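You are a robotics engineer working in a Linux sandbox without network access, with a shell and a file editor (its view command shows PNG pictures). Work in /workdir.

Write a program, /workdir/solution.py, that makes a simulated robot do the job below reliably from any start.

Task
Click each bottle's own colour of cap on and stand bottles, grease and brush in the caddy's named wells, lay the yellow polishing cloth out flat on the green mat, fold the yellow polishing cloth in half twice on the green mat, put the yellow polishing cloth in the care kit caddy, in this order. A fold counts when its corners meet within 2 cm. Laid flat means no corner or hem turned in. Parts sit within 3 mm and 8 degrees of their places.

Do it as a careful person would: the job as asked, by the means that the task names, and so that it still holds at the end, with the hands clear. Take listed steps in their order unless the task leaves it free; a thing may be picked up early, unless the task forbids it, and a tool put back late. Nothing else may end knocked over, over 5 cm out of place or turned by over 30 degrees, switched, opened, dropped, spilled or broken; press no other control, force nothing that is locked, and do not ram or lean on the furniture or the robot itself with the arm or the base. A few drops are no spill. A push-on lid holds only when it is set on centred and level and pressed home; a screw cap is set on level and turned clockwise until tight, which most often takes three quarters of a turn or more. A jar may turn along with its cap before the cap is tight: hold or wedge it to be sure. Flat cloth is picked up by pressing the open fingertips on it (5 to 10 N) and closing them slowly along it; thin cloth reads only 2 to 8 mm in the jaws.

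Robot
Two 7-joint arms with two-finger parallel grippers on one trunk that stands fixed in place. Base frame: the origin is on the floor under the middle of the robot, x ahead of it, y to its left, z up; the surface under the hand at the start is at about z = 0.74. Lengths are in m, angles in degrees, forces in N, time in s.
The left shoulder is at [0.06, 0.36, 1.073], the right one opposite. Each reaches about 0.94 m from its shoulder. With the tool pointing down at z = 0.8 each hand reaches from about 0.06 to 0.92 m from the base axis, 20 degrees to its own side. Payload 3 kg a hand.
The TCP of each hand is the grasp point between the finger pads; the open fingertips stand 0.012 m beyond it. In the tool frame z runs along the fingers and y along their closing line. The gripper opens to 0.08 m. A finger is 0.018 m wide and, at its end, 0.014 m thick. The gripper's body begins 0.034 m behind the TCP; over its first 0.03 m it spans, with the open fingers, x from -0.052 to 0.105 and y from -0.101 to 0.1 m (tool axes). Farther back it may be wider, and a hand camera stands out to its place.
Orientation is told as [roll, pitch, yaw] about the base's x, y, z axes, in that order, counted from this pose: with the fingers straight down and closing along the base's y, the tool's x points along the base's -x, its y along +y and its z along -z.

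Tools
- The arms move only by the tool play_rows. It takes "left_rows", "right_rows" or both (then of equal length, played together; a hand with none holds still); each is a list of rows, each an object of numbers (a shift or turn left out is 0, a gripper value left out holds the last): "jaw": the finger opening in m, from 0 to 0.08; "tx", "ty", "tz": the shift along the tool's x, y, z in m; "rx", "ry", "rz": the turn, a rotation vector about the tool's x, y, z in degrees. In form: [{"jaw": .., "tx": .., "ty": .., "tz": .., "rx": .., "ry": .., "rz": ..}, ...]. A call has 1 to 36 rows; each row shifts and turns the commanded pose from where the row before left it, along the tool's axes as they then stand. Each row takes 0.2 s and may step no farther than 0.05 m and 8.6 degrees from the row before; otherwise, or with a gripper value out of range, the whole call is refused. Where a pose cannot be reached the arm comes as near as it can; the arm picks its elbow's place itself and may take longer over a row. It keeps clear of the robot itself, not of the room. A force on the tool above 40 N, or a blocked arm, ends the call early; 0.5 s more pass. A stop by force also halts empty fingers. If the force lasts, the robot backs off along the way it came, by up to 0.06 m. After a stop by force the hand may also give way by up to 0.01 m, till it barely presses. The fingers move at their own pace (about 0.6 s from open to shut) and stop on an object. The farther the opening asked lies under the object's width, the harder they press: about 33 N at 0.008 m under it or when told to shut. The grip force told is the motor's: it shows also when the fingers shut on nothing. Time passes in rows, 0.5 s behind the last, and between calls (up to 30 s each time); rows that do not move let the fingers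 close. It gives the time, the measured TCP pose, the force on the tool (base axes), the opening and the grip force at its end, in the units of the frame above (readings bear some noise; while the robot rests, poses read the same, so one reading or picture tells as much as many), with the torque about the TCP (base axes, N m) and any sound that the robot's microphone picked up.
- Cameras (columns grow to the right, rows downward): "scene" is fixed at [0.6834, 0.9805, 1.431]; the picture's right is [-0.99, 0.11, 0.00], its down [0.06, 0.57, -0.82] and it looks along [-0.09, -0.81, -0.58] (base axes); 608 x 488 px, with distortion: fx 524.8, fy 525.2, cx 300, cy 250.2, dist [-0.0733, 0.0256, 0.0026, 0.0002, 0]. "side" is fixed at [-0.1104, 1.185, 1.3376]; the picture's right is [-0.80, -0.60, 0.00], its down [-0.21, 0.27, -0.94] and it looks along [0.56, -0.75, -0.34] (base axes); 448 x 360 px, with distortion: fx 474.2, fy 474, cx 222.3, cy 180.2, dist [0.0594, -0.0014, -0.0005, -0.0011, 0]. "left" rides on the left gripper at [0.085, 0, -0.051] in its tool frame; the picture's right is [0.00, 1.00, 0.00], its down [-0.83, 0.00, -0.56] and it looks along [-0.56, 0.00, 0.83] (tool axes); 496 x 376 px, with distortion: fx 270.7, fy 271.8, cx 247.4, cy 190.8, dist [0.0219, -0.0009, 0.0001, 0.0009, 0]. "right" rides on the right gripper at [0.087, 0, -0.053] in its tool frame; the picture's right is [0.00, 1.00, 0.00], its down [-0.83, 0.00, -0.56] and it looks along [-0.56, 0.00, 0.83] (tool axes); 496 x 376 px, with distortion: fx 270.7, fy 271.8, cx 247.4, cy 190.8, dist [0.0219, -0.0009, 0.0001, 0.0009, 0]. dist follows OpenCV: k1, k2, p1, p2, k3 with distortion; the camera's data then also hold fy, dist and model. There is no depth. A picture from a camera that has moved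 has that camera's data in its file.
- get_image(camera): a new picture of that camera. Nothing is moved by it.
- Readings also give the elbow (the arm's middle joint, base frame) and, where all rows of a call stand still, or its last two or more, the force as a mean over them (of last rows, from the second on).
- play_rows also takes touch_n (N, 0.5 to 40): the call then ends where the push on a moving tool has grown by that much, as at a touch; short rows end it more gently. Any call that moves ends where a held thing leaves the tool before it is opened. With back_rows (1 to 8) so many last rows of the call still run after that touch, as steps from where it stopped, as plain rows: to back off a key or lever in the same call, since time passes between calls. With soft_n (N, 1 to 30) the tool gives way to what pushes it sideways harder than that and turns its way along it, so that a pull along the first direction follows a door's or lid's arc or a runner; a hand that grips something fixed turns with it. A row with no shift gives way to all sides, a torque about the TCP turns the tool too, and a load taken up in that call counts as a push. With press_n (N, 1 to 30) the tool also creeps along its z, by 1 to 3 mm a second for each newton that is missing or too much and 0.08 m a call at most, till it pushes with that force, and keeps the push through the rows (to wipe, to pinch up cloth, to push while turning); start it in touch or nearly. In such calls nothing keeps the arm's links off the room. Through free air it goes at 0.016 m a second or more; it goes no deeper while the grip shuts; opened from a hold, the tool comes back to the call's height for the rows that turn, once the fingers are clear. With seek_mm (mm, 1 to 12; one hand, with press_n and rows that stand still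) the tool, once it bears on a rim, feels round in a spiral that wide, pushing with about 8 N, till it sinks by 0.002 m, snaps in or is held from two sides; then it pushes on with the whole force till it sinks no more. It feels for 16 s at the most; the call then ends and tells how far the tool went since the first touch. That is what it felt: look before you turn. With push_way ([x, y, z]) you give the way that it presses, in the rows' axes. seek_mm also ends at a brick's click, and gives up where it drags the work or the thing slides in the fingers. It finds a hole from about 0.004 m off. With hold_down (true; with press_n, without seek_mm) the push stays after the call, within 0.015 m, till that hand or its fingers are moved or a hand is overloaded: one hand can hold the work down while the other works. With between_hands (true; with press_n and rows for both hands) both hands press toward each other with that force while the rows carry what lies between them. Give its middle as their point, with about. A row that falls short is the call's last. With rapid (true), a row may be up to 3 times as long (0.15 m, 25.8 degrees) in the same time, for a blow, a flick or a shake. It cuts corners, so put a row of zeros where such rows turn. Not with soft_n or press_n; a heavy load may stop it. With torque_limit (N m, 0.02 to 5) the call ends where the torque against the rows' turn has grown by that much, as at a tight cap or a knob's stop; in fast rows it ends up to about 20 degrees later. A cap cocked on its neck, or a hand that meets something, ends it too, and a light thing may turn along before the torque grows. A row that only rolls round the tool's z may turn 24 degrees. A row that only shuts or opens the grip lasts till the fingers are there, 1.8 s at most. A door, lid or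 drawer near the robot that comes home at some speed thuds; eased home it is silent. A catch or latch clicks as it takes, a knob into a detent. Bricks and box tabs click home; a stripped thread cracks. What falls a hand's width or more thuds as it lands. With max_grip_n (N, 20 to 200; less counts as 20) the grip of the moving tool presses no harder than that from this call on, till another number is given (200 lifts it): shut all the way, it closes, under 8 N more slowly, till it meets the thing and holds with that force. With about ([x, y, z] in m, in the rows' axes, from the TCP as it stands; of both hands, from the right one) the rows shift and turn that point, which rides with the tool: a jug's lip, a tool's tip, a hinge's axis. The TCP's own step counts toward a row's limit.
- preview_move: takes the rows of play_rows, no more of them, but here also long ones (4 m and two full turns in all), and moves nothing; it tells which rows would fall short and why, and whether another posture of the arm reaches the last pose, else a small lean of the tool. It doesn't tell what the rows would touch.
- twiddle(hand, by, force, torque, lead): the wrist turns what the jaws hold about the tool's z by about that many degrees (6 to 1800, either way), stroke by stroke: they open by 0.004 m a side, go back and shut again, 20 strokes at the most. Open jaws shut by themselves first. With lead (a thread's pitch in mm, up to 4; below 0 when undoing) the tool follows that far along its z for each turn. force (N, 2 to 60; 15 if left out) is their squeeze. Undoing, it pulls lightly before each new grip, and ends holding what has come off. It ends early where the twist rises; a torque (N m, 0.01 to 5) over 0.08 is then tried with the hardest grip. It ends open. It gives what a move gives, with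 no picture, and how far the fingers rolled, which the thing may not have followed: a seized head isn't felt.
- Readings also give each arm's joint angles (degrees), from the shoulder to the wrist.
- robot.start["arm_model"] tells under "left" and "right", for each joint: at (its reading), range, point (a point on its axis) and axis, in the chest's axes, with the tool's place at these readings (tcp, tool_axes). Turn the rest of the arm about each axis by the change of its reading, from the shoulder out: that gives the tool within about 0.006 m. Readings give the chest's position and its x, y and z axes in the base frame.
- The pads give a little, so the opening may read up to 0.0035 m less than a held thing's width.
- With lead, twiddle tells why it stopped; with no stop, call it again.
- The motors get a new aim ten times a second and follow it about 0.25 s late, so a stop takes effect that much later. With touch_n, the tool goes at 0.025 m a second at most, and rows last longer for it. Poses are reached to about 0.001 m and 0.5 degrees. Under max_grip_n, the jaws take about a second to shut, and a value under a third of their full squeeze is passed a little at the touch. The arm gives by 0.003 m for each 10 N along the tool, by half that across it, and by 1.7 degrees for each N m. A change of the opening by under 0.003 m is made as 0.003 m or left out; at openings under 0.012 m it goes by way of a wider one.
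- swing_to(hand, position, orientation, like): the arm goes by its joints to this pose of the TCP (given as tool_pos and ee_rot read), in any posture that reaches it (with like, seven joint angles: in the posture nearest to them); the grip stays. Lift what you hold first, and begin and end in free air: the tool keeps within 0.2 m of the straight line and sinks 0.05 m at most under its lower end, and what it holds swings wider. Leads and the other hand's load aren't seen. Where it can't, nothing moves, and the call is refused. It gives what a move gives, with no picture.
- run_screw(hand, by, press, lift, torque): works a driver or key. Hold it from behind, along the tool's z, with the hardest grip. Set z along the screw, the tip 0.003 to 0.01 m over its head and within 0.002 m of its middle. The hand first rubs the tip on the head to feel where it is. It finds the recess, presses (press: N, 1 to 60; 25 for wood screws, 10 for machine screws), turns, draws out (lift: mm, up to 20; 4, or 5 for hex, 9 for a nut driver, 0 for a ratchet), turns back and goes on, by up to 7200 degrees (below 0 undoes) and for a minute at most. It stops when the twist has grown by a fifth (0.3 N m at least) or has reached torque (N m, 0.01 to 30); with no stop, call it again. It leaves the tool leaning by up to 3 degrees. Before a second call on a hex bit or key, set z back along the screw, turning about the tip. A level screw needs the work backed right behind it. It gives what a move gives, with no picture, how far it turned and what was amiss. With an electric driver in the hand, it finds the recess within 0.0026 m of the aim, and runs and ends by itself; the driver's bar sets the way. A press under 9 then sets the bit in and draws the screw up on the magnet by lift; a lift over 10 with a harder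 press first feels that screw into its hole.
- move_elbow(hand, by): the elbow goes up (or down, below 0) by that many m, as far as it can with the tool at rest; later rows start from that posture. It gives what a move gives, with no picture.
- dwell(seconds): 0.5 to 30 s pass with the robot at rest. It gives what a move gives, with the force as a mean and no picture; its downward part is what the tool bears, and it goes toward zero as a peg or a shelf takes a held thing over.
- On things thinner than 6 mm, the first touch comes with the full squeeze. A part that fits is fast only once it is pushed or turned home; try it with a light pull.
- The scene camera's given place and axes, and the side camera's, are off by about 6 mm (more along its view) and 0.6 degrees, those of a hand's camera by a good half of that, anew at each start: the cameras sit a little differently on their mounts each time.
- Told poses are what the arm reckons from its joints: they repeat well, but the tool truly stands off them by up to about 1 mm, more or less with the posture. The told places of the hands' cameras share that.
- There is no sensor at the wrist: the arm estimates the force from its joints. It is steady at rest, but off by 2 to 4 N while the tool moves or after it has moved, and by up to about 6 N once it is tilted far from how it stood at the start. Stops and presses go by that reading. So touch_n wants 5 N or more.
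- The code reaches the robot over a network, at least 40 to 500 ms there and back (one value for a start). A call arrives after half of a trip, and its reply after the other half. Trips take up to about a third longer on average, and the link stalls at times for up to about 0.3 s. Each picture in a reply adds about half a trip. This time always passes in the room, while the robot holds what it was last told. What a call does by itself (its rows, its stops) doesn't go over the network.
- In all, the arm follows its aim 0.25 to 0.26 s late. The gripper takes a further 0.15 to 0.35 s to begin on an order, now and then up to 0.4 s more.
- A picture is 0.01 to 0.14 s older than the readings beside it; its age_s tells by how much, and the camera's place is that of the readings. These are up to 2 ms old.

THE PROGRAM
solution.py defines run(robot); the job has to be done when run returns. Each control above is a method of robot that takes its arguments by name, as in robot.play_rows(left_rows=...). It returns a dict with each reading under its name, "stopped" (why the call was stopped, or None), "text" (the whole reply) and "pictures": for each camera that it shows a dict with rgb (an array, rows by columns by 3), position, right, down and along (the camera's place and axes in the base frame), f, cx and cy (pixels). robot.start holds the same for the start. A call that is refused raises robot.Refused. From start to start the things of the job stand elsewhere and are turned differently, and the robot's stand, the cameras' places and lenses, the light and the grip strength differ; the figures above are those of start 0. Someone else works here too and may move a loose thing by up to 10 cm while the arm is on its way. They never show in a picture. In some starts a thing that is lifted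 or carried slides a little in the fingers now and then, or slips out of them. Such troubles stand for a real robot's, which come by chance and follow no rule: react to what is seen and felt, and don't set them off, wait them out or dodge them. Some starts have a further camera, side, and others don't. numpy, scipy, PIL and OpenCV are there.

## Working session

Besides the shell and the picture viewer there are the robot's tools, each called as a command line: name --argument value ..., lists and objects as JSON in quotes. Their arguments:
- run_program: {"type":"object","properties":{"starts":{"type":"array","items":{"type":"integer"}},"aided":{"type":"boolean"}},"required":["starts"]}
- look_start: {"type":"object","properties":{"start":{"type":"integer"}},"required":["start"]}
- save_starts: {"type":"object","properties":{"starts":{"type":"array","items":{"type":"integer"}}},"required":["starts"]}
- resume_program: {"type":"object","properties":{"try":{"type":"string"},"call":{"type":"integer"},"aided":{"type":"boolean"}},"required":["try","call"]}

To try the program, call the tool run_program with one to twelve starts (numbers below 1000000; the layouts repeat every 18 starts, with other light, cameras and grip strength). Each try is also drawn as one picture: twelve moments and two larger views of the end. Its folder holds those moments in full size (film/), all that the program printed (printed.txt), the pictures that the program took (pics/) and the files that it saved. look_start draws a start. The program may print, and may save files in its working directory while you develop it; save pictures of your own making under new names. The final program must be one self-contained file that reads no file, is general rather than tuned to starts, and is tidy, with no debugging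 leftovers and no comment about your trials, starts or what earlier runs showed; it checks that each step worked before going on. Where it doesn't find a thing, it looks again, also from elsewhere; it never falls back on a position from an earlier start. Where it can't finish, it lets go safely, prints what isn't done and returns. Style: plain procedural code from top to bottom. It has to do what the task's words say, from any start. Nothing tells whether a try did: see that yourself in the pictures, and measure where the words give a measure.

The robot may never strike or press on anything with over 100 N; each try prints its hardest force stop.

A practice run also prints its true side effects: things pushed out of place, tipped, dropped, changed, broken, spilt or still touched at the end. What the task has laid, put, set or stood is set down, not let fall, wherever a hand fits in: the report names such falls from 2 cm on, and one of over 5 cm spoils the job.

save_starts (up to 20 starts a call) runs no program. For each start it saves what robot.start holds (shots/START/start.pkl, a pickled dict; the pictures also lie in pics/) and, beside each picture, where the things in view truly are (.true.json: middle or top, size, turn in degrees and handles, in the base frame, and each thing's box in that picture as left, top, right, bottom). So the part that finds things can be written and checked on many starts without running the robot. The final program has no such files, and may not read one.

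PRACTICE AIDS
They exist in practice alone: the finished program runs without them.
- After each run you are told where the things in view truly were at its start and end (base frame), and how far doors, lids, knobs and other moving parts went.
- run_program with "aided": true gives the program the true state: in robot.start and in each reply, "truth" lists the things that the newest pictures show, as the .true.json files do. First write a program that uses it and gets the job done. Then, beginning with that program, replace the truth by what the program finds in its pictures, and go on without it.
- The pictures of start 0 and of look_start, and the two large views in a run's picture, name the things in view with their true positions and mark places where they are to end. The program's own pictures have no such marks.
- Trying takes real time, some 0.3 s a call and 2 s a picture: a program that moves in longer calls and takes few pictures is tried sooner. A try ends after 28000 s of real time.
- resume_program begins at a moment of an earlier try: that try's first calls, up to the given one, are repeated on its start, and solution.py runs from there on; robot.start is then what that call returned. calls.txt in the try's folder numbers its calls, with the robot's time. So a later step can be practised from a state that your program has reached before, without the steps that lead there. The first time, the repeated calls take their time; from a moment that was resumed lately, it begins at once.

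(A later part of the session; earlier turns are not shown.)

View /workdir/v/a.png

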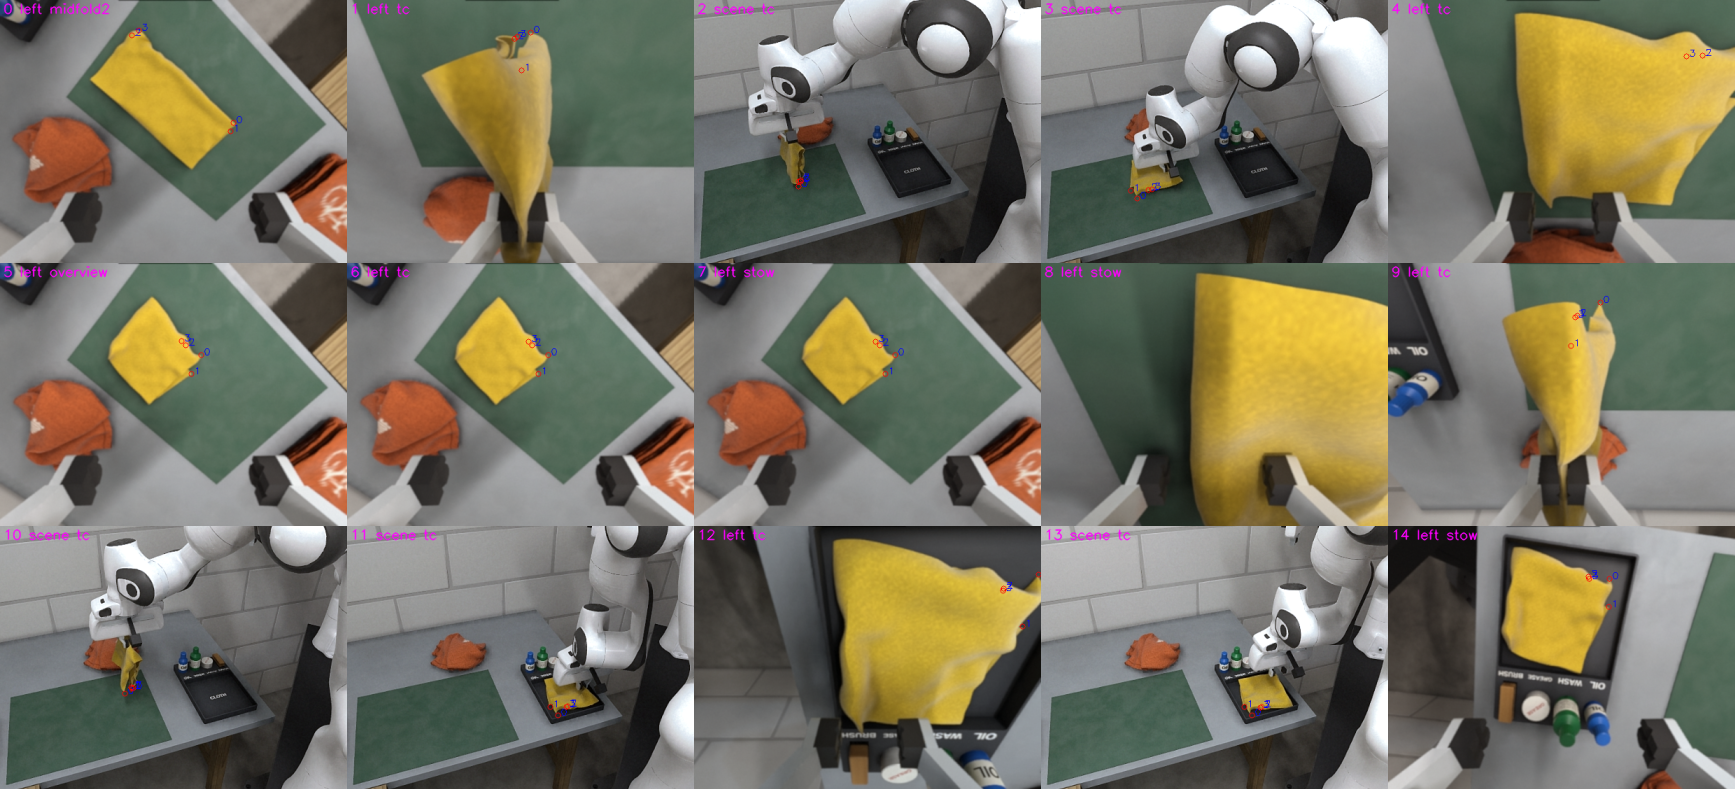

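```bash
cd /workdir && wc -l src/*.py && cat src/p0_head.py src/p1_motion.py
```

```text
    65 src/dev.py
   143 src/exp.py
    74 src/p0_head.py
   308 src/p1_motion.py
   380 src/p2_vision.py
   322 src/p3_parts.py
   293 src/p4_cloth.py
    63 src/p5_run.py
     2 src/state.py
  1650 total
"""Packs a bicycle care kit: caps the bottles, fills the caddy, then spreads, folds and stows the cloth.

A pose is [x, y, z, yaw, lean_x, lean_y]: the TCP, the turn about the fingers, and the level
direction in which the fingers lean, with the lean in degrees as its length.
"""
import itertools

import cv2
import numpy as np
from scipy.optimize import least_squares
from scipy.spatial.transform import Rotation

HANDS = ('left', 'right')
OTHER = {'left': 'right', 'right': 'left'}
TABLE = 0.74
MAT_TOP = TABLE + 0.002
TRAVEL_Z, CARRY_Z = TABLE + 0.16, TABLE + 0.22

# The robot: link lengths, and the hand as boxes (x, y and z limits in tool axes).
UPPER_ARM, FOREARM, WRIST_OFFSET, HAND_LENGTH = 0.3266, 0.3928, 0.088, 0.207
REACH = 0.703
TIP = 0.012
FINGERS_DOWN = np.diag([-1.0, 1.0, -1.0])
CAMERA_AT, SIGHT_LINE = np.array([0.086, 0.0, -0.052]), np.array([-0.36, 0.0, 0.933])
HAND_BOXES = np.array([[[-0.035, 0.035], [-0.102, 0.102], [-0.11, -0.034]],
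                       [[-0.053, 0.0], [-0.03, 0.03], [-0.11, -0.034]],
                       [[0.0, 0.106], [-0.025, 0.025], [-0.11, -0.036]],
                       [[-0.06, 0.06], [-0.06, 0.06], [-0.28, -0.11]]])

# The things of the job. A label is its u, v and z on the caddy, its length and its breadth.
MAT_SIZE = np.array([0.44, 0.325])
CADDY_SIZE, CADDY_TOP, CADDY_FLOOR = np.array([0.18, 0.268]), TABLE + 0.022, TABLE + 0.004
LABELS = np.array([[0.0697, -0.0529, CADDY_TOP, 0.0238, 0.0106], [0.0251, -0.0529, CADDY_TOP, 0.0374, 0.0093],
                   [-0.0217, -0.0527, CADDY_TOP, 0.0373, 0.0072], [-0.0665, -0.0526, CADDY_TOP, 0.0371, 0.0084],
                   [-0.0006, 0.0452, CADDY_FLOOR, 0.051, 0.011]])
WELLS = {'brush': (-0.0669, -0.0944), 'grease': (-0.0221, -0.0946), 'wash': (0.0248, -0.0948), 'oil': (0.0678, -0.095)}
TRAY = (0.0, 0.044)
BOTTLES = ('oil', 'wash')
CAP_RADIUS, CAP_HEIGHT = 0.0095, 0.02
CAP_SECTIONS = [(True, [(0.0, CAP_RADIUS), (CAP_HEIGHT, CAP_RADIUS)])]
PARTS = {
    'oil': {'colour': 'blue', 'seat': 0.072, 'sections': [
        (True, [(0.0, 0.0145), (0.027, 0.0145)]), (False, [(0.027, 0.0145), (0.052, 0.0145)]),
        (True, [(0.052, 0.0145), (0.064, 0.0145), (0.072, 0.007)]), (False, [(0.072, 0.006), (0.078, 0.006), (0.088, 0.002)])]},
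    'wash': {'colour': 'green', 'seat': 0.082, 'sections': [
        (True, [(0.0, 0.0175), (0.028, 0.0175)]), (False, [(0.028, 0.0175), (0.061, 0.0175)]),
        (True, [(0.061, 0.0175), (0.074, 0.0175), (0.082, 0.007)]), (False, [(0.082, 0.006), (0.088, 0.006), (0.098, 0.002)])]},
    'oil cap': {'colour': 'blue', 'sections': CAP_SECTIONS},
    'wash cap': {'colour': 'green', 'sections': CAP_SECTIONS},
    'brush': {'colour': 'wood', 'sections': [(False, [(0.0, 0.01), (0.02, 0.01)]), (True, [(0.02, 0.01), (0.036, 0.01)])]},
    'grease': {'colour': 'light', 'sections': [(False, [(0.0, 0.02), (0.038, 0.02)]), (True, [(0.038, 0.02)])]}}

# Places to look at on the bench (u, v), and from how far.
LOOKOUTS = ((-0.3, 0.04, 0.38), (-0.29, -0.26, 0.38), (-0.08, -0.05, 0.38), (-0.45, -0.3, 0.3), (-0.45, 0.02, 0.3),
            (-0.27, -0.15, 0.26), (-0.27, 0.08, 0.26), (-0.27, -0.36, 0.26), (0.05, 0.0, 0.38))
CLOTH_LOOKOUTS = ((-0.42, -0.3), (-0.08, 0.0), (-0.3, 0.0), (0.1, 0.0), (-0.2, -0.3))

# The cloth: its side, how high a hand hangs it by a corner, and how it is pinched.
SIDE, HANG = 0.27, 0.38
PINCH_JAW, PINCH_INSET, PINCH_LEAST = 0.04, 0.018, 0.0006
# The way of two hands that lay it out: how far beyond its middle they are, and how high.
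LAY_PATH = ((-0.165, 0.27), (-0.105, 0.225), (0.1, 0.035), (0.125, TIP + 0.004))

TRIES, SPREAD_TRIES = 5, 12

robot = None
readings = {}      # the newest value of every reading
aims = {}          # hand -> the pose it was last sent to
mounts = {}        # hand -> correction of its camera's place and turn
world = {}         # what has been found on the bench


class Trouble(Exception):
    """A step did not go as planned; the caller looks again and retries."""


# ---------------------------------------------------------------- geometry

def heading(angle):
    return np.array([np.cos(np.radians(angle)), np.sin(np.radians(angle))])


def angle_of(vector):
    return np.degrees(np.arctan2(vector[1], vector[0]))


def wrap(angle, period=360.0):
    return (angle + period / 2) % period - period / 2


def unit(vector):
    return vector / max(np.linalg.norm(vector), 1e-9)


def distance(a, b):
    """Level distance between two points."""
    return float(np.hypot(a[0] - b[0], a[1] - b[1]))


def at_height(point, z):
    return np.array([point[0], point[1], z])


def make_pose(point, yaw, lean=(0.0, 0.0)):
    return np.array([*point, yaw, *lean], float)


def tilted(point, yaw, tilt):
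    """A pose that leans about the fingers' closing line; a tilt above 0 points them away from the camera."""
    return make_pose(point, yaw, tilt * heading(yaw))


def shifted(pose, dx=0.0, dy=0.0, dz=0.0):
    return pose + [dx, dy, dz, 0, 0, 0]


def tool_axes(pose):
    lean = Rotation.from_rotvec([pose[5], -pose[4], 0.0], degrees=True)
    return (lean * Rotation.from_rotvec([0.0, 0.0, pose[3]], degrees=True)).as_matrix() @ FINGERS_DOWN


def measured(hand):
    """The TCP and the tool's axes as they read."""
    turn = Rotation.from_euler('xyz', readings[hand + '_ee_rot'], degrees=True).as_matrix()
    return np.array(readings[hand + '_tool_pos']), turn @ FINGERS_DOWN


def measured_pose(hand):
    """The pose as it reads, with the yaw unwrapped the way the wrist is wound."""
    point, axes = measured(hand)
    lean = unit(axes[:2, 2]) * np.degrees(np.arccos(np.clip(-axes[2, 2], -1, 1)))
    yaw = angle_of(-(tool_axes(make_pose(point, 0, lean)) @ FINGERS_DOWN).T @ axes[:, 0])
    joints = readings[hand + '_joint angles']
    wound = (joints[6] - joints[0] - joints[2]) * (1 if hand == 'left' else -1)
    return make_pose(point, wound + wrap(yaw - wound), lean)


def bench_point(u, v, z=TABLE):
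    """Bench axes start at the mat's middle: u runs away from the caddy, v away from the wall."""
    return at_height(world['mat'] + u * heading(world['mat_yaw']) + v * heading(world['mat_yaw'] + 90), z)


def bench_coords(points):
    axes = np.array([heading(world['mat_yaw']), heading(world['mat_yaw'] + 90)])
    return (np.asarray(points)[..., :2] - world['mat']) @ axes.T


# ---------------------------------------------------------------- what an arm can do

def shoulder(hand):
    return np.array(readings['chest position']) + world['shoulders'][hand]


def bearing(hand, point):
    return angle_of(point[:2] - shoulder(hand)[:2])


def wrist_of(hand, point, axes):
    flange = point - HAND_LENGTH * axes[:, 2]
    arm = unit(flange - shoulder(hand))
    return flange - WRIST_OFFSET * unit(arm - (arm @ axes[:, 2]) * axes[:, 2])


def can_reach(hand, pose):
    stretch = np.linalg.norm(wrist_of(hand, pose[:3], tool_axes(pose)) - shoulder(hand))
    twist = (pose[3] - bearing(hand, pose)) * (1 if hand == 'left' else -1)
    return 0.22 < stretch <= REACH + 1e-3 and -200 <= twist <= 105


def lean_needed(hand, point):
    """The least outward lean of the fingers with which the arm reaches a point, or None."""
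    leans = np.arange(0.0, 47.0, 1.0)
    cos, sin = np.cos(np.radians(leans)), np.sin(np.radians(leans))
    out = distance(point, shoulder(hand)) - WRIST_OFFSET * cos - HAND_LENGTH * sin
    up = point[2] - shoulder(hand)[2] + HAND_LENGTH * cos - WRIST_OFFSET * sin
    fits = np.hypot(out, up) <= REACH
    return float(leans[fits.argmax()]) if fits.any() else None


def reaching(hand, point, yaw, least=0.0):
    """A pose at a point, leaning outward as far as the reach demands."""
    lean = lean_needed(hand, point)
    return make_pose(point, yaw, max(46.0 if lean is None else lean, least) * heading(bearing(hand, point)))


def yaw_choices(hand, point, yaw, period=180):
    """The yaws, a period apart, that the wrist can take at a point."""
    side = 1 if hand == 'left' else -1
    first = bearing(hand, point) + wrap(yaw - bearing(hand, point))
    return [y for y in first + np.arange(-360, 361, period) if -200 <= (y - bearing(hand, point)) * side <= 105]


def hand_boxes(jaw):
    finger = [[[-0.009, 0.009], [jaw / 2, jaw / 2 + 0.014], [-0.01, TIP]],
              [[-0.011, 0.011], [jaw / 2, jaw / 2 + 0.027], [-0.034, -0.01]]]
    twin = [[x, [-y[1], -y[0]], z] for x, y, z in finger]
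    return np.concatenate([HAND_BOXES, finger, twin])


def box_corners(pose, boxes):
    corners = np.array([corner for box in boxes for corner in itertools.product(*box)])
    return pose[:3] + corners @ tool_axes(pose).T


def gap_to_points(pose, boxes, points):
    if not len(points):
        return 1.0
    local = ((points - pose[:3]) @ tool_axes(pose))[:, None, :]
    outside = np.maximum(np.maximum(boxes[:, :, 0] - local, local - boxes[:, :, 1]), 0)
    return float(np.linalg.norm(outside, axis=2).min())


def room_gap(pose, jaw=0.08, points=()):
    """The hand's least distance from the wall, the bench top (its fingers aside) and the points."""
    body = box_corners(pose, HAND_BOXES)
    return min(body[:, 2].min() - MAT_TOP, bench_coords(body)[:, 1].min() - world['wall'] - 0.01,
               gap_to_points(pose, hand_boxes(jaw), points))


def best_pose(hand, point, yaws, jaw, points, tilts=(0,), under=()):
    """The cost and the pose of the easiest way to have the TCP at a point, come from above; None if there is none."""
    points = points[np.linalg.norm(points[:, :2] - point[:2], axis=1) < 0.17]
    options = []
    for tilt, wanted in itertools.product(tilts, yaws):
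        for yaw in yaw_choices(hand, point, wanted, 360):
            pose = tilted(point + [0, 0, 1e-4 * abs(tilt)], yaw, tilt)
            if can_reach(hand, pose) and can_reach(hand, shifted(pose, dz=0.12)) and gap_to_points(pose, HAND_BOXES, under) > 0.002:
                gap = room_gap(pose, jaw, points)
                if gap > 0.003 and unhindered(hand, pose) and unhindered(hand, shifted(pose, dz=0.12)):
                    cost = (abs(yaw - bearing(hand, point)) + 0.3 * abs(yaw - aims[hand][3])) / 120 + abs(tilt) / 10
                    options.append((cost + 150 * max(0.02 - gap, 0), pose))
    return min(options, key=lambda option: option[0], default=None)


def arm_spheres(hand, pose):
    """The arm, elbow up, as spheres: rows of x, y, z and radius."""
    axes, start = tool_axes(pose), shoulder(hand)
    wrist = wrist_of(hand, pose[:3], axes)
    span = min(np.linalg.norm(wrist - start), UPPER_ARM + FOREARM - 1e-3)
    along = unit(wrist - start)
    ahead = (span ** 2 + UPPER_ARM ** 2 - FOREARM ** 2) / (2 * span)
    elbow = start + along * ahead + unit([0, 0, 1] - along * along[2]) * np.sqrt(max(UPPER_ARM ** 2 - ahead ** 2, 0))
    spheres = [[*p, 0.075] for p in np.linspace(start, elbow, 4)] + [[*p, 0.07] for p in np.linspace(elbow, wrist, 7)]
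    for x, y, z, radius in ((0, 0, -0.26, 0.06), (0, 0, -0.2, 0.06), (0, 0, -0.135, 0.06), (0, -0.07, -0.07, 0.042),
                            (0, 0, -0.07, 0.052), (0, 0.07, -0.07, 0.042), (0.088, 0, -0.06, 0.028), (0, 0, -0.01, 0.03)):
        spheres.append([*(pose[:3] + axes @ [x, y, z]), radius])
    return np.array(spheres)


def arms_gap(poses):
    a, b = (arm_spheres(hand, poses[hand]) for hand in HANDS)
    return float((np.linalg.norm(a[:, None, :3] - b[:, :3], axis=2) - a[:, 3:] - b[:, 3]).min())


# ---------------------------------------------------------------- moving

def call(control, **arguments):
    try:
        reply = getattr(robot, control)(**arguments)
    except robot.Refused as refusal:
        raise Trouble(f'{control} was refused: {refusal}')
    readings.update({name: value for name, value in reply.items() if name != 'pictures'})
    return reply


def rows_through(hand, poses):
    point, axes = measured(hand)
    rows = []
    for pose in poses:
        next_axes = tool_axes(pose)
        step = [*(axes.T @ (pose[:3] - point)), *Rotation.from_matrix(axes.T @ next_axes).as_rotvec(degrees=True)]
        rows.append(dict(zip(('tx', 'ty', 'tz', 'rx', 'ry', 'rz'), map(float, step))))
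        point, axes = pose[:3], next_axes
    return rows


def miss(hand, pose):
    """How far the hand stands from a pose, a degree counting as 2 mm."""
    point, axes = measured(hand)
    turn = Rotation.from_matrix(axes.T @ tool_axes(pose)).magnitude()
    return np.linalg.norm(point - pose[:3]) + 0.002 * np.degrees(turn)


def move_hands(paths, step=0.04, turn=7.0, jaw=None, rest=0, **options):
    """Moves one or both hands through their waypoints. Tells whether a touch that was asked for ended it."""
    now = {hand: aims[hand] if miss(hand, aims[hand]) < 0.003 else measured_pose(hand) for hand in paths}
    poses = {hand: [] for hand in paths}
    for waypoints in zip(*paths.values()):
        legs = [goal - now[hand] for hand, goal in zip(paths, waypoints)]
        count = max(max(np.linalg.norm(leg[:3]) / step, (abs(leg[3]) + np.linalg.norm(leg[4:])) / turn) for leg in legs)
        count = max(1, int(np.ceil(count - 1e-6)))
        for hand, goal in zip(paths, waypoints):
            poses[hand] += list(np.linspace(now[hand], goal, count + 1)[1:])
            now[hand] = goal
    for hand in paths:
        poses[hand] += [now[hand]] * rest
    while any(poses.values()):
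        rows = {hand + '_rows': rows_through(hand, poses[hand][:36]) for hand in paths}
        for hand in paths:
            if jaw is not None:
                rows[hand + '_rows'][0]['jaw'] = float(jaw)
            aims[hand], poses[hand] = poses[hand][:36][-1], poses[hand][36:]
        stopped = call('play_rows', **rows, **options)['stopped']
        if stopped or any(miss(hand, aims[hand]) > 0.012 for hand in paths):
            aims.update({hand: measured_pose(hand) for hand in paths})
            if stopped and 'as much as was asked' in stopped:
                return True
            raise Trouble(stopped or 'an arm fell short')
    return False


def move(hand, *waypoints, **options):
    return move_hands({hand: waypoints}, **options)


def set_jaws(hands, jaw, **options):
    """Opens or shuts the fingers where the hands stand."""
    stopped = call('play_rows', **{hand + '_rows': [{'jaw': float(jaw)}, {}] for hand in hands}, **options)['stopped']
    if stopped and jaw == 0:
        aims.update({hand: measured_pose(hand) for hand in hands})
        raise Trouble(stopped)


def width(hand):
    return readings[hand + '_width']


def lifted(hand, pose, z):
    """The same pose, no lower than z, leaning more if the reach demands it."""
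    raised = make_pose(at_height(pose, max(pose[2], z)), pose[3], pose[4:])
    return raised if can_reach(hand, raised) else reaching(hand, raised[:3], pose[3])


def path_gap(hand, waypoints):
    """How near a hand's arm comes to the other one on its way through some poses."""
    path = np.concatenate([np.linspace(a, b, 6)[1:] for a, b in zip([aims[hand]] + waypoints, waypoints)])
    return min(arms_gap({hand: pose, OTHER[hand]: aims[OTHER[hand]]}) for pose in path)


def unhindered(hand, pose):
    """Whether a pose is clear of the other arm, if that one holds the cloth and so can't make way."""
    return OTHER[hand] not in world['pinched'] or arms_gap({hand: pose, OTHER[hand]: aims[OTHER[hand]]}) > 0.02


def make_way(hand, waypoints):
    if OTHER[hand] not in world['pinched'] and path_gap(hand, waypoints) < 0.07:
        park(OTHER[hand], [aims[hand]] + waypoints)


def travel(hand, goal, z=TRAVEL_Z, **options):
    """Up, across above everything on the bench and round the other arm, and down to the goal."""
    raise_elbow(hand)
    legs = [lifted(hand, aims[hand], z), lifted(hand, goal, z), goal]
    if distance(aims[hand], goal) < 0.02 and abs(aims[hand][3] - goal[3]) < 10:
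        legs = [goal]
    make_way(hand, legs)
    if len(legs) > 1 and path_gap(hand, legs) < 0.02:
        middle = (legs[0] + legs[1]) / 2
        bends = [shifted(middle, *(aside * unit((middle - aims[OTHER[hand]])[:2]))) for aside in (0.0, 0.06, 0.12, 0.2, 0.3)]
        routes = [[legs[0], lifted(hand, bend, z), *legs[1:]] for bend in bends if lean_needed(hand, bend) is not None]
        legs = max(routes or [legs], key=lambda route: min(path_gap(hand, route), 0.03))
    starts = [aims[hand]] + legs
    move(hand, *([leg for leg, start in zip(legs, starts) if np.abs(leg - start).max() > 1e-4] or [goal]), **options)


def park(hand, others):
    """Takes a hand back near its shoulder, clear of the wall and of the poses that the other hand is to take."""
    options = []
    for angle, span in itertools.product(range(-75, 76, 15), (0.3, 0.38)):
        pose = make_pose(at_height(shoulder(hand)[:2] + span * heading(angle), TABLE + 0.36), angle)
        gap = min(arms_gap({hand: pose, OTHER[hand]: other}) for other in others)
        options.append((min(gap, 0.16) - 5 * max(0.07 - room_gap(pose), 0) - 0.03 * distance(pose, aims[hand]) - 2e-4 * abs(angle), pose))
    goal = max(options, key=lambda option: option[0])[1]
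    if miss(hand, goal) > 0.02:
        move(hand, lifted(hand, aims[hand], TRAVEL_Z + 0.05), goal)
        raise_elbow(hand)


def raise_elbow(hand):
    """Undoes the sideways drift of the elbow that turns of the wrist bring about."""
    if abs(readings[hand + '_joint angles'][2]) > 45 and aims[hand][2] > TRAVEL_Z - 0.05:
        call('move_elbow', hand=hand, by=0.3)
```

```bash
cd /workdir && cat src/p4_cloth.py src/p5_run.py
```

```text
# ---------------------------------------------------------------- handling the cloth

def weak_hand():
    """The hand that reaches less of the mat."""
    return max(HANDS, key=lambda hand: distance(world['mat'], shoulder(hand)))


def holding_spot():
    """Where the weak hand can hold the cloth without barring the other arm's way to the mat."""
    side = np.sign(bench_coords(shoulder(weak_hand()))[1] - bench_coords(shoulder(OTHER[weak_hand()]))[1])
    return bench_point(-0.24, 0.115 * side)[:2]


def see_cloth():
    """Looks at the whole cloth with a free hand's camera."""
    hands = [hand for hand in HANDS if hand not in world['pinched']]
    targets = [world['cloth']] * 3 + [bench_point(u, v) for u, v in CLOTH_LOOKOUTS]
    for count, target in enumerate(targets * 2):
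        try:
            view = look_at(at_height(world['cloth'] if count < 3 else target, TABLE), 0.36 + 0.05 * (count % 3), hands)
        except Trouble as trouble:
            print(f'Could not look for the cloth from one place: {trouble}.')
            continue
        note_heaps(view)
        for hand in world['pinched']:
            view = hiding(view, box_corners(aims[hand], hand_boxes(0.0)))
        cloth = find_cloth(view)
        if cloth and cloth['area'] > 0.006:
            world['cloth'] = cloth['middle']
            if cloth['whole'] or world['pinched']:
                return cloth
    raise Trouble('the cloth is not to be seen')


def pinch_pose(hand, point, closing, slack=90):
    """The cost and the pose of a hand that pinches at a point, closing as nearly along a given way as it can; or None."""
    if distance(point, shoulder(hand)) > 0.9:
        return None
    points, options = clutter('yellow'), []
    for turn in range(-slack, slack + 1, 15):
        option = best_pose(hand, at_height(point, floor_at(point) + TIP), closing + turn + np.array([-90, 90]), PINCH_JAW, points,
                           (0, 10, -10, 20, -20, -30))
        if option:
            options.append((option[0] + abs(turn) / 20, option[1]))
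    return min(options, key=lambda option: option[0], default=None)


def pinch_point(corner):
    return corner['at'] + PINCH_INSET * corner['inward']


def pinch(hand, pose, corner=None):
    """Pinches the cloth at a pose. Before it takes a corner, it looks again where that lies."""
    travel(hand, shifted(pose, dz=0.12), jaw=PINCH_JAW)
    cloth = find_cloth(look(hand))
    if cloth is None or np.linalg.norm(cloth['outline'] - pose[:2], axis=1).min() > 0.035:
        raise Trouble('the cloth is not where it was seen')
    near = min(cloth['corners'], key=lambda other: distance(other['at'], corner['at']), default=None) if corner else None
    if near and distance(near['at'], corner['at']) < 0.015:
        pose = shifted(pose, *(near['at'] - corner['at']))
    come_over(hand, pose, 0.03)
    if not move(hand, shifted(pose, dz=-0.008), step=0.002, touch_n=5):
        raise Trouble('the fingers did not come down on the cloth')
    set_jaws([hand], 0.0, max_grip_n=40)
    world['pinched'][hand] = aims[hand][3]
    if width(hand) < PINCH_LEAST:
        raise Trouble('the fingers shut on nothing')


def check_pinches():
    if any(width(hand) < PINCH_LEAST for hand in world['pinched']):
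        raise Trouble('the cloth has slipped out')


def release(*hands):
    """Opens the fingers and draws the hands up from the cloth."""
    set_jaws(hands, 0.03)
    move_hands({hand: [shifted(aims[hand], dz=0.04), lifted(hand, aims[hand], TRAVEL_Z)] for hand in hands}, step=0.02)
    for hand in hands:
        world['pinched'].pop(hand, None)


def put_cloth_down():
    """After a mishap: lowers what still hangs from a hand on to the bench and lets go of it."""
    for hand in sorted(world['pinched'], key=width):
        if width(hand) >= PINCH_LEAST and aims[hand][2] > MAT_TOP + 0.06:
            if len(world['pinched']) == 1:
                lay_by_one(hand, heading(aims[hand][3] + 90))
            move(hand, reaching(hand, at_height(aims[hand], MAT_TOP + 0.03), aims[hand][3]), step=0.02, touch_n=8)
        release(hand)


def nearest_yaw(hand, point, yaw, period=180):
    return min(yaw_choices(hand, point, yaw, period), key=lambda choice: abs(wrap(choice - yaw)) + 0.01 * abs(choice - aims[hand][3]))


def lay_by_one(hand, inward):
    """Hangs the cloth from one hand and lays it out, trailing it toward the hand that reaches less."""
    end = holding_spot()
    spots = make_grid(bench_point(-0.02, 0.0), world['mat_yaw'], 0.2, 0.11, 0.01).reshape(-1, 2)
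    start = max((spot for spot in spots if lean_needed(hand, at_height(spot, MAT_TOP + HANG)) is not None),
                key=lambda spot: min(distance(spot, end), 0.42) - 0.3 * abs(bench_coords(spot)[1]))
    run, way = distance(start, end), unit(end[:2] - start)
    yaw = nearest_yaw(hand, end, aims[hand][3] + angle_of(-way) - angle_of(inward))
    high = MAT_TOP + HANG + 0.05
    over = reaching(hand, at_height(aims[hand], high), aims[hand][3])
    before = start - 0.04 * heading(bearing(hand, start))
    there = [shifted(aims[hand], dz=0.05), over, reaching(hand, at_height(before, high), yaw)]
    down = [reaching(hand, at_height(start + along * way, MAT_TOP + up), yaw)
            for along, up in ((0.0, HANG), (0.06, HANG - 0.045), (run, max(HANG - 0.03 - run, TIP + 0.006)))]
    make_way(hand, there + down)
    move(hand, *there, step=0.025, rest=2)
    check_pinches()
    move(hand, *down, step=0.02)
    world['cloth'] = end[:2] - 0.17 * way
    check_pinches()


def pair_poses(middle, line, span, height, yaws):
    """Poses of two hands a span apart; the line is the way from the left one to the right one."""
    return {hand: reaching(hand, at_height(middle + side * span / 2 * heading(line), MAT_TOP + height), yaws[hand])
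            for hand, side in zip(HANDS, (-1, 1))}


def pair_cost(poses, points):
    """How hard it is for the arms to take two poses at once; infinite if they can't."""
    gap = arms_gap(poses)
    if gap < 0.02 or not all(can_reach(hand, pose) and room_gap(pose, 0.03, points) > 0.002 for hand, pose in poses.items()):
        return np.inf
    return sum(np.linalg.norm(pose[4:]) for pose in poses.values()) / 30 + 60 * max(0.05 - gap, 0)


def lay_path(span):
    """How far beyond the cloth's middle, and how high, two hands go that lay it out; held aslant, it hangs less deep."""
    return np.array(LAY_PATH) * (1.0 if span < SIDE + 0.01 else [0.75, 0.85])


def plan_lay(span):
    """Where the cloth's middle is to lie, the way to trail it, the line of the hands and their yaws."""
    line_now, points, path = angle_of(aims['right'] - aims['left']), clutter('yellow'), lay_path(span)
    square = span < SIDE + 0.01
    sketches = []
    for way, side, u in itertools.product(world['mat_yaw'] + np.arange(0, 360, 15), (90, -90), np.arange(-0.14, -0.04, 0.006)):
        middle, line = bench_point(u, 0.0)[:2], line_now + wrap(way + side - line_now)
        ends = [pair_poses(middle + along * heading(way), line, span, up, aims_yaws()) for along, up in path[[0, -1]]]
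        spread = bench_coords(make_grid(middle, line, max(span, SIDE) / 2, path[-1, 0], 0.13).reshape(-1, 2))
        overhang = np.maximum(np.abs(spread) + 0.01 - MAT_SIZE / 2, 0).max(axis=0)
        if all(np.linalg.norm(pose[4:]) < 45 for poses in ends for pose in poses.values()):
            cost = overhang @ ([200, 200] if square else [15, 60]) + 10 * u + abs(line - line_now) / 200
            sketches.append((cost + (4 if square else 12) * distance(ends[1][weak_hand()], holding_spot()), middle, way, line))
    plans = []
    for cost, middle, way, line in sorted(sketches, key=lambda sketch: sketch[0])[:40]:
        choices = [yaw_choices(hand, middle + side * span / 2 * heading(line), line) for hand, side in zip(HANDS, (-1, 1))]
        for yaws in (dict(zip(HANDS, yaws)) for yaws in itertools.product(*choices)):
            twist = sum(abs(wrap(yaws[hand] - aims[hand][3] - line + line_now)) + 0.2 * abs(yaws[hand] - aims[hand][3]) for hand in HANDS)
            strain = sum(pair_cost(pair_poses(middle + along * heading(way), line, span, up, yaws), points) for along, up in path[[0, -1]])
            plans.append((cost + twist / 60 + strain / 2, middle, way, line, yaws))
    cost, *plan = min(plans, key=lambda plan: plan[0], default=[np.inf])
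    if cost == np.inf:
        raise Trouble('the arms have no way to lay the cloth out')
    return plan


def aims_yaws():
    return {hand: aims[hand][3] for hand in HANDS}


def move_pair(stations, **options):
    touched = move_hands({hand: [station[hand] for station in stations] for hand in HANDS}, **options)
    check_pinches()
    return touched


def pair_now():
    """The middle between the hands, the line from the left one to the right one, and their span."""
    return (aims['left'] + aims['right'])[:2] / 2, angle_of(aims['right'] - aims['left']), distance(aims['left'], aims['right'])


def draw_taut():
    """Lifts the cloth by both hands and moves them apart till it pulls."""
    middle, line, span = pair_now()
    move_pair([{hand: shifted(aims[hand], dz=0.03) for hand in HANDS},
               pair_poses(middle, line, span - 0.005, LAY_PATH[0][1] + 0.04, aims_yaws())], step=0.025, rest=2)
    weak, strong = weak_hand(), OTHER[weak_hand()]
    spots = [at_height(aims[weak][:2] + far * unit((aims[strong] - aims[weak])[:2]), aims[strong][2]) for far in np.arange(span, 0.38, 0.01)]
    goal = [spot for spot in spots if lean_needed(strong, spot) is not None][-1]
    move(strong, reaching(strong, goal, aims[strong][3]), step=0.003, touch_n=6)
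    check_pinches()


def lay_by_two():
    """Hangs the cloth from both hands, draws it taut and lays it out. Gives how far apart the hands came."""
    draw_taut()
    here, line_now, span = pair_now()
    span -= 0.008
    middle, way, line, yaws = plan_lay(span)
    path, top = lay_path(span), aims['left'][2] - MAT_TOP
    start = middle + path[0, 0] * heading(way)
    move_pair([pair_poses(here + share * (start - here), line_now + share * (line - line_now), span, top,
                          {hand: aims[hand][3] + share * (yaws[hand] - aims[hand][3]) for hand in HANDS})
               for share in np.linspace(0, 1, 9)], step=0.025, rest=4)
    move_pair([pair_poses(middle + along * heading(way), line, span, up, yaws) for along, up in path], step=0.015)
    world['cloth'] = middle
    return span


def flat_square(cloth):
    """The corners, anticlockwise, of a cloth that lies flat on the mat; None if it doesn't."""
    corners = sorted(sorted(cloth['corners'], key=lambda corner: -corner['quality'])[:4], key=lambda corner: corner['index'])
    if len(corners) < 4 or min(corner['quality'] for corner in corners) < 0.5 or cloth['area'] < 0.95 * SIDE ** 2:
        return None
    if any(abs(distance(a['at'], b['at']) - SIDE) > 0.012 for a, b in zip(corners, corners[1:] + corners[:1])):
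        return None
    return corners if (np.abs(bench_coords(cloth['outline'])) < MAT_SIZE / 2 + 0.005).all() else None


def best_pair(cloth):
    """Two corners that may share a hem, with a pose for each hand to take them; or None."""
    options = []
    for left, right in itertools.permutations([corner for corner in cloth['corners'] if corner['quality'] > 0.35], 2):
        span, line = distance(left['at'], right['at']), angle_of(right['at'] - left['at'])
        if 0.18 < span < SIDE + 0.012:
            takes = {hand: pinch_pose(hand, pinch_point(corner), line + 90, 45) for hand, corner in zip(HANDS, (left, right))}
            if all(takes.values()) and arms_gap({hand: takes[hand][1] for hand in HANDS}) > 0.015:
                cost = sum(take[0] for take in takes.values()) / 4 + 20 * abs(span - SIDE) - 5 * (left['quality'] + right['quality'])
                options.append((cost, {'left': (takes['left'][1], left), 'right': (takes['right'][1], right)}))
    return min(options, key=lambda option: option[0], default=(0, None))[1]


def take_one_corner(cloth):
    """Takes the likeliest corner, with the hand that reaches less if it can, and lays the cloth out by it."""
    options = [(option[0] / 8 - 3 * corner['quality'] + (hand != weak_hand()) + 2 * (distance(corner['at'], shoulder(OTHER[hand])) < 0.45), hand, option[1], corner)
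               for corner in cloth['corners'] for hand in HANDS
               for option in [pinch_pose(hand, pinch_point(corner), angle_of(corner['inward']))] if option]
    if not options:
        raise Trouble('no hand can get at the cloth')
    _, hand, pose, corner = min(options, key=lambda option: option[0])
    pinch(hand, pose, corner)
    lay_by_one(hand, corner['inward'])
    if hand != weak_hand():
        release(hand)


def take_second_corner(cloth):
    """While one hand holds a corner, takes the likeliest next corner, or else the hem, and lays the cloth out by both."""
    holder, hand = weak_hand(), OTHER[weak_hand()]
    held = at_height(aims[holder], MAT_TOP)
    options = []
    tip = int(np.linalg.norm(cloth['outline'] - held[:2], axis=1).argmax())
    hems = [{'at': cloth['outline'][k % len(cloth['outline'])], 'quality': 0.0, 'inward': unit(cloth['middle'] - cloth['outline'][k % len(cloth['outline'])])}
            for k in (tip - 40, tip + 40, tip - 25, tip + 25)]
    for corner in cloth['corners'] + hems:
        span = np.linalg.norm(at_height(corner['at'], MAT_TOP) - aims[holder][:3])
        option = distance(corner['at'], held) > 0.15 and pinch_pose(hand, pinch_point(corner), angle_of(corner['at'] - held[:2]) + 90)
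        if option:
            adjacent = corner['quality'] > 0.3 and span < SIDE + 0.01
            worth = 2 + 3 * corner['quality'] - 10 * abs(span - SIDE) if adjacent else float('index' not in corner)
            options.append((option[0] / 8 - worth, option[1], corner, adjacent))
    if not options:
        raise Trouble('the other hand cannot get at the cloth')
    _, pose, corner, adjacent = min(options, key=lambda option: option[0])
    pinch(hand, pose, corner if 'index' in corner else None)
    span = lay_by_two()
    release(*(HANDS if adjacent and span < SIDE else [hand]))


def spread_cloth():
    for _ in range(SPREAD_TRIES):
        cloth = see_cloth()
        if world['pinched']:
            take_second_corner(cloth)
            continue
        square = flat_square(cloth)
        if square:
            return square
        pair = best_pair(cloth)
        if pair:
            for hand in (weak_hand(), OTHER[weak_hand()]):
                pinch(hand, *pair[hand])
            lay_by_two()
            release(*HANDS)
        else:
            take_one_corner(cloth)
    raise Trouble('the cloth does not lie flat')


def find_mat_closely():
    """Corrects the mat's place from a hand camera's view of all of it."""
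    mat = find_mat([look_at(bench_point(-0.03, 0.0), 0.42)])
    if mat and distance(mat[0], world['mat']) < 0.04:
        world['mat'], world['mat_yaw'] = mat


# ---------------------------------------------------------------- the job

def find_bench():
    views = [prepared(picture, camera) for camera, picture in robot.start['pictures'].items()]
    for hand in (None, *HANDS):
        if hand:
            inward = 0.12 * heading(bearing(hand, aims[hand]))
            move(hand, shifted(aims[hand], *-inward, 0.05))
            views = [look(camera) for camera in robot.start['pictures']]
        mat = find_mat(views)
        if mat:
            world['mat'], world['mat_yaw'] = mat
            world['wall'] = find_wall(views)
            if world['wall']:
                world['heap_grid'] = make_grid(bench_point(-0.1, -0.15), world['mat_yaw'], 0.5, 0.36, 0.01)
                world['heaps'] = {colour: np.zeros(world['heap_grid'].shape[:2]) for colour in ('orange', 'yellow')}
                return
    raise Trouble('the mat and the bench are not to be seen')


def loose_parts():
    return [name for name in PARTS if name not in world['stowed'] and not (name.endswith(' cap') and world['capped'].get(name[:-4]))]


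def persist(step, *arguments):
    """Does a step; after a mishap it makes things safe, looks again and tries anew."""
    for attempt in range(TRIES):
        try:
            if attempt:
                recover()
                if loose_parts():
                    search('caddy', *loose_parts())
            return step(*arguments)
        except Trouble as trouble:
            print(f'Trying again: {trouble}.')
    raise Trouble('it failed five times')


def run(the_robot):
    global robot
    robot = the_robot
    readings.update(robot.start)
    aims.update({hand: measured_pose(hand) for hand in HANDS})
    mounts.clear()
    world.update(shoulders={hand: np.array(robot.start['arm_model'][hand]['point'][0]) for hand in HANDS},
                 parts={}, held={}, pinched={}, capped={}, stowed=set())
    find_bench()
    persist(search, 'caddy', *PARTS)
    for hand in HANDS:
        persist(calibrate, hand)
    for bottle in BOTTLES:
        persist(click_cap, bottle)
    for name in WELLS:
        persist(stand_in_well, name)
    pack_cloth()


def pack_cloth():
    find_mat_closely()
    world['cloth'] = bench_point(*CLOTH_LOOKOUTS[0])[:2]
    persist(spread_cloth)
```

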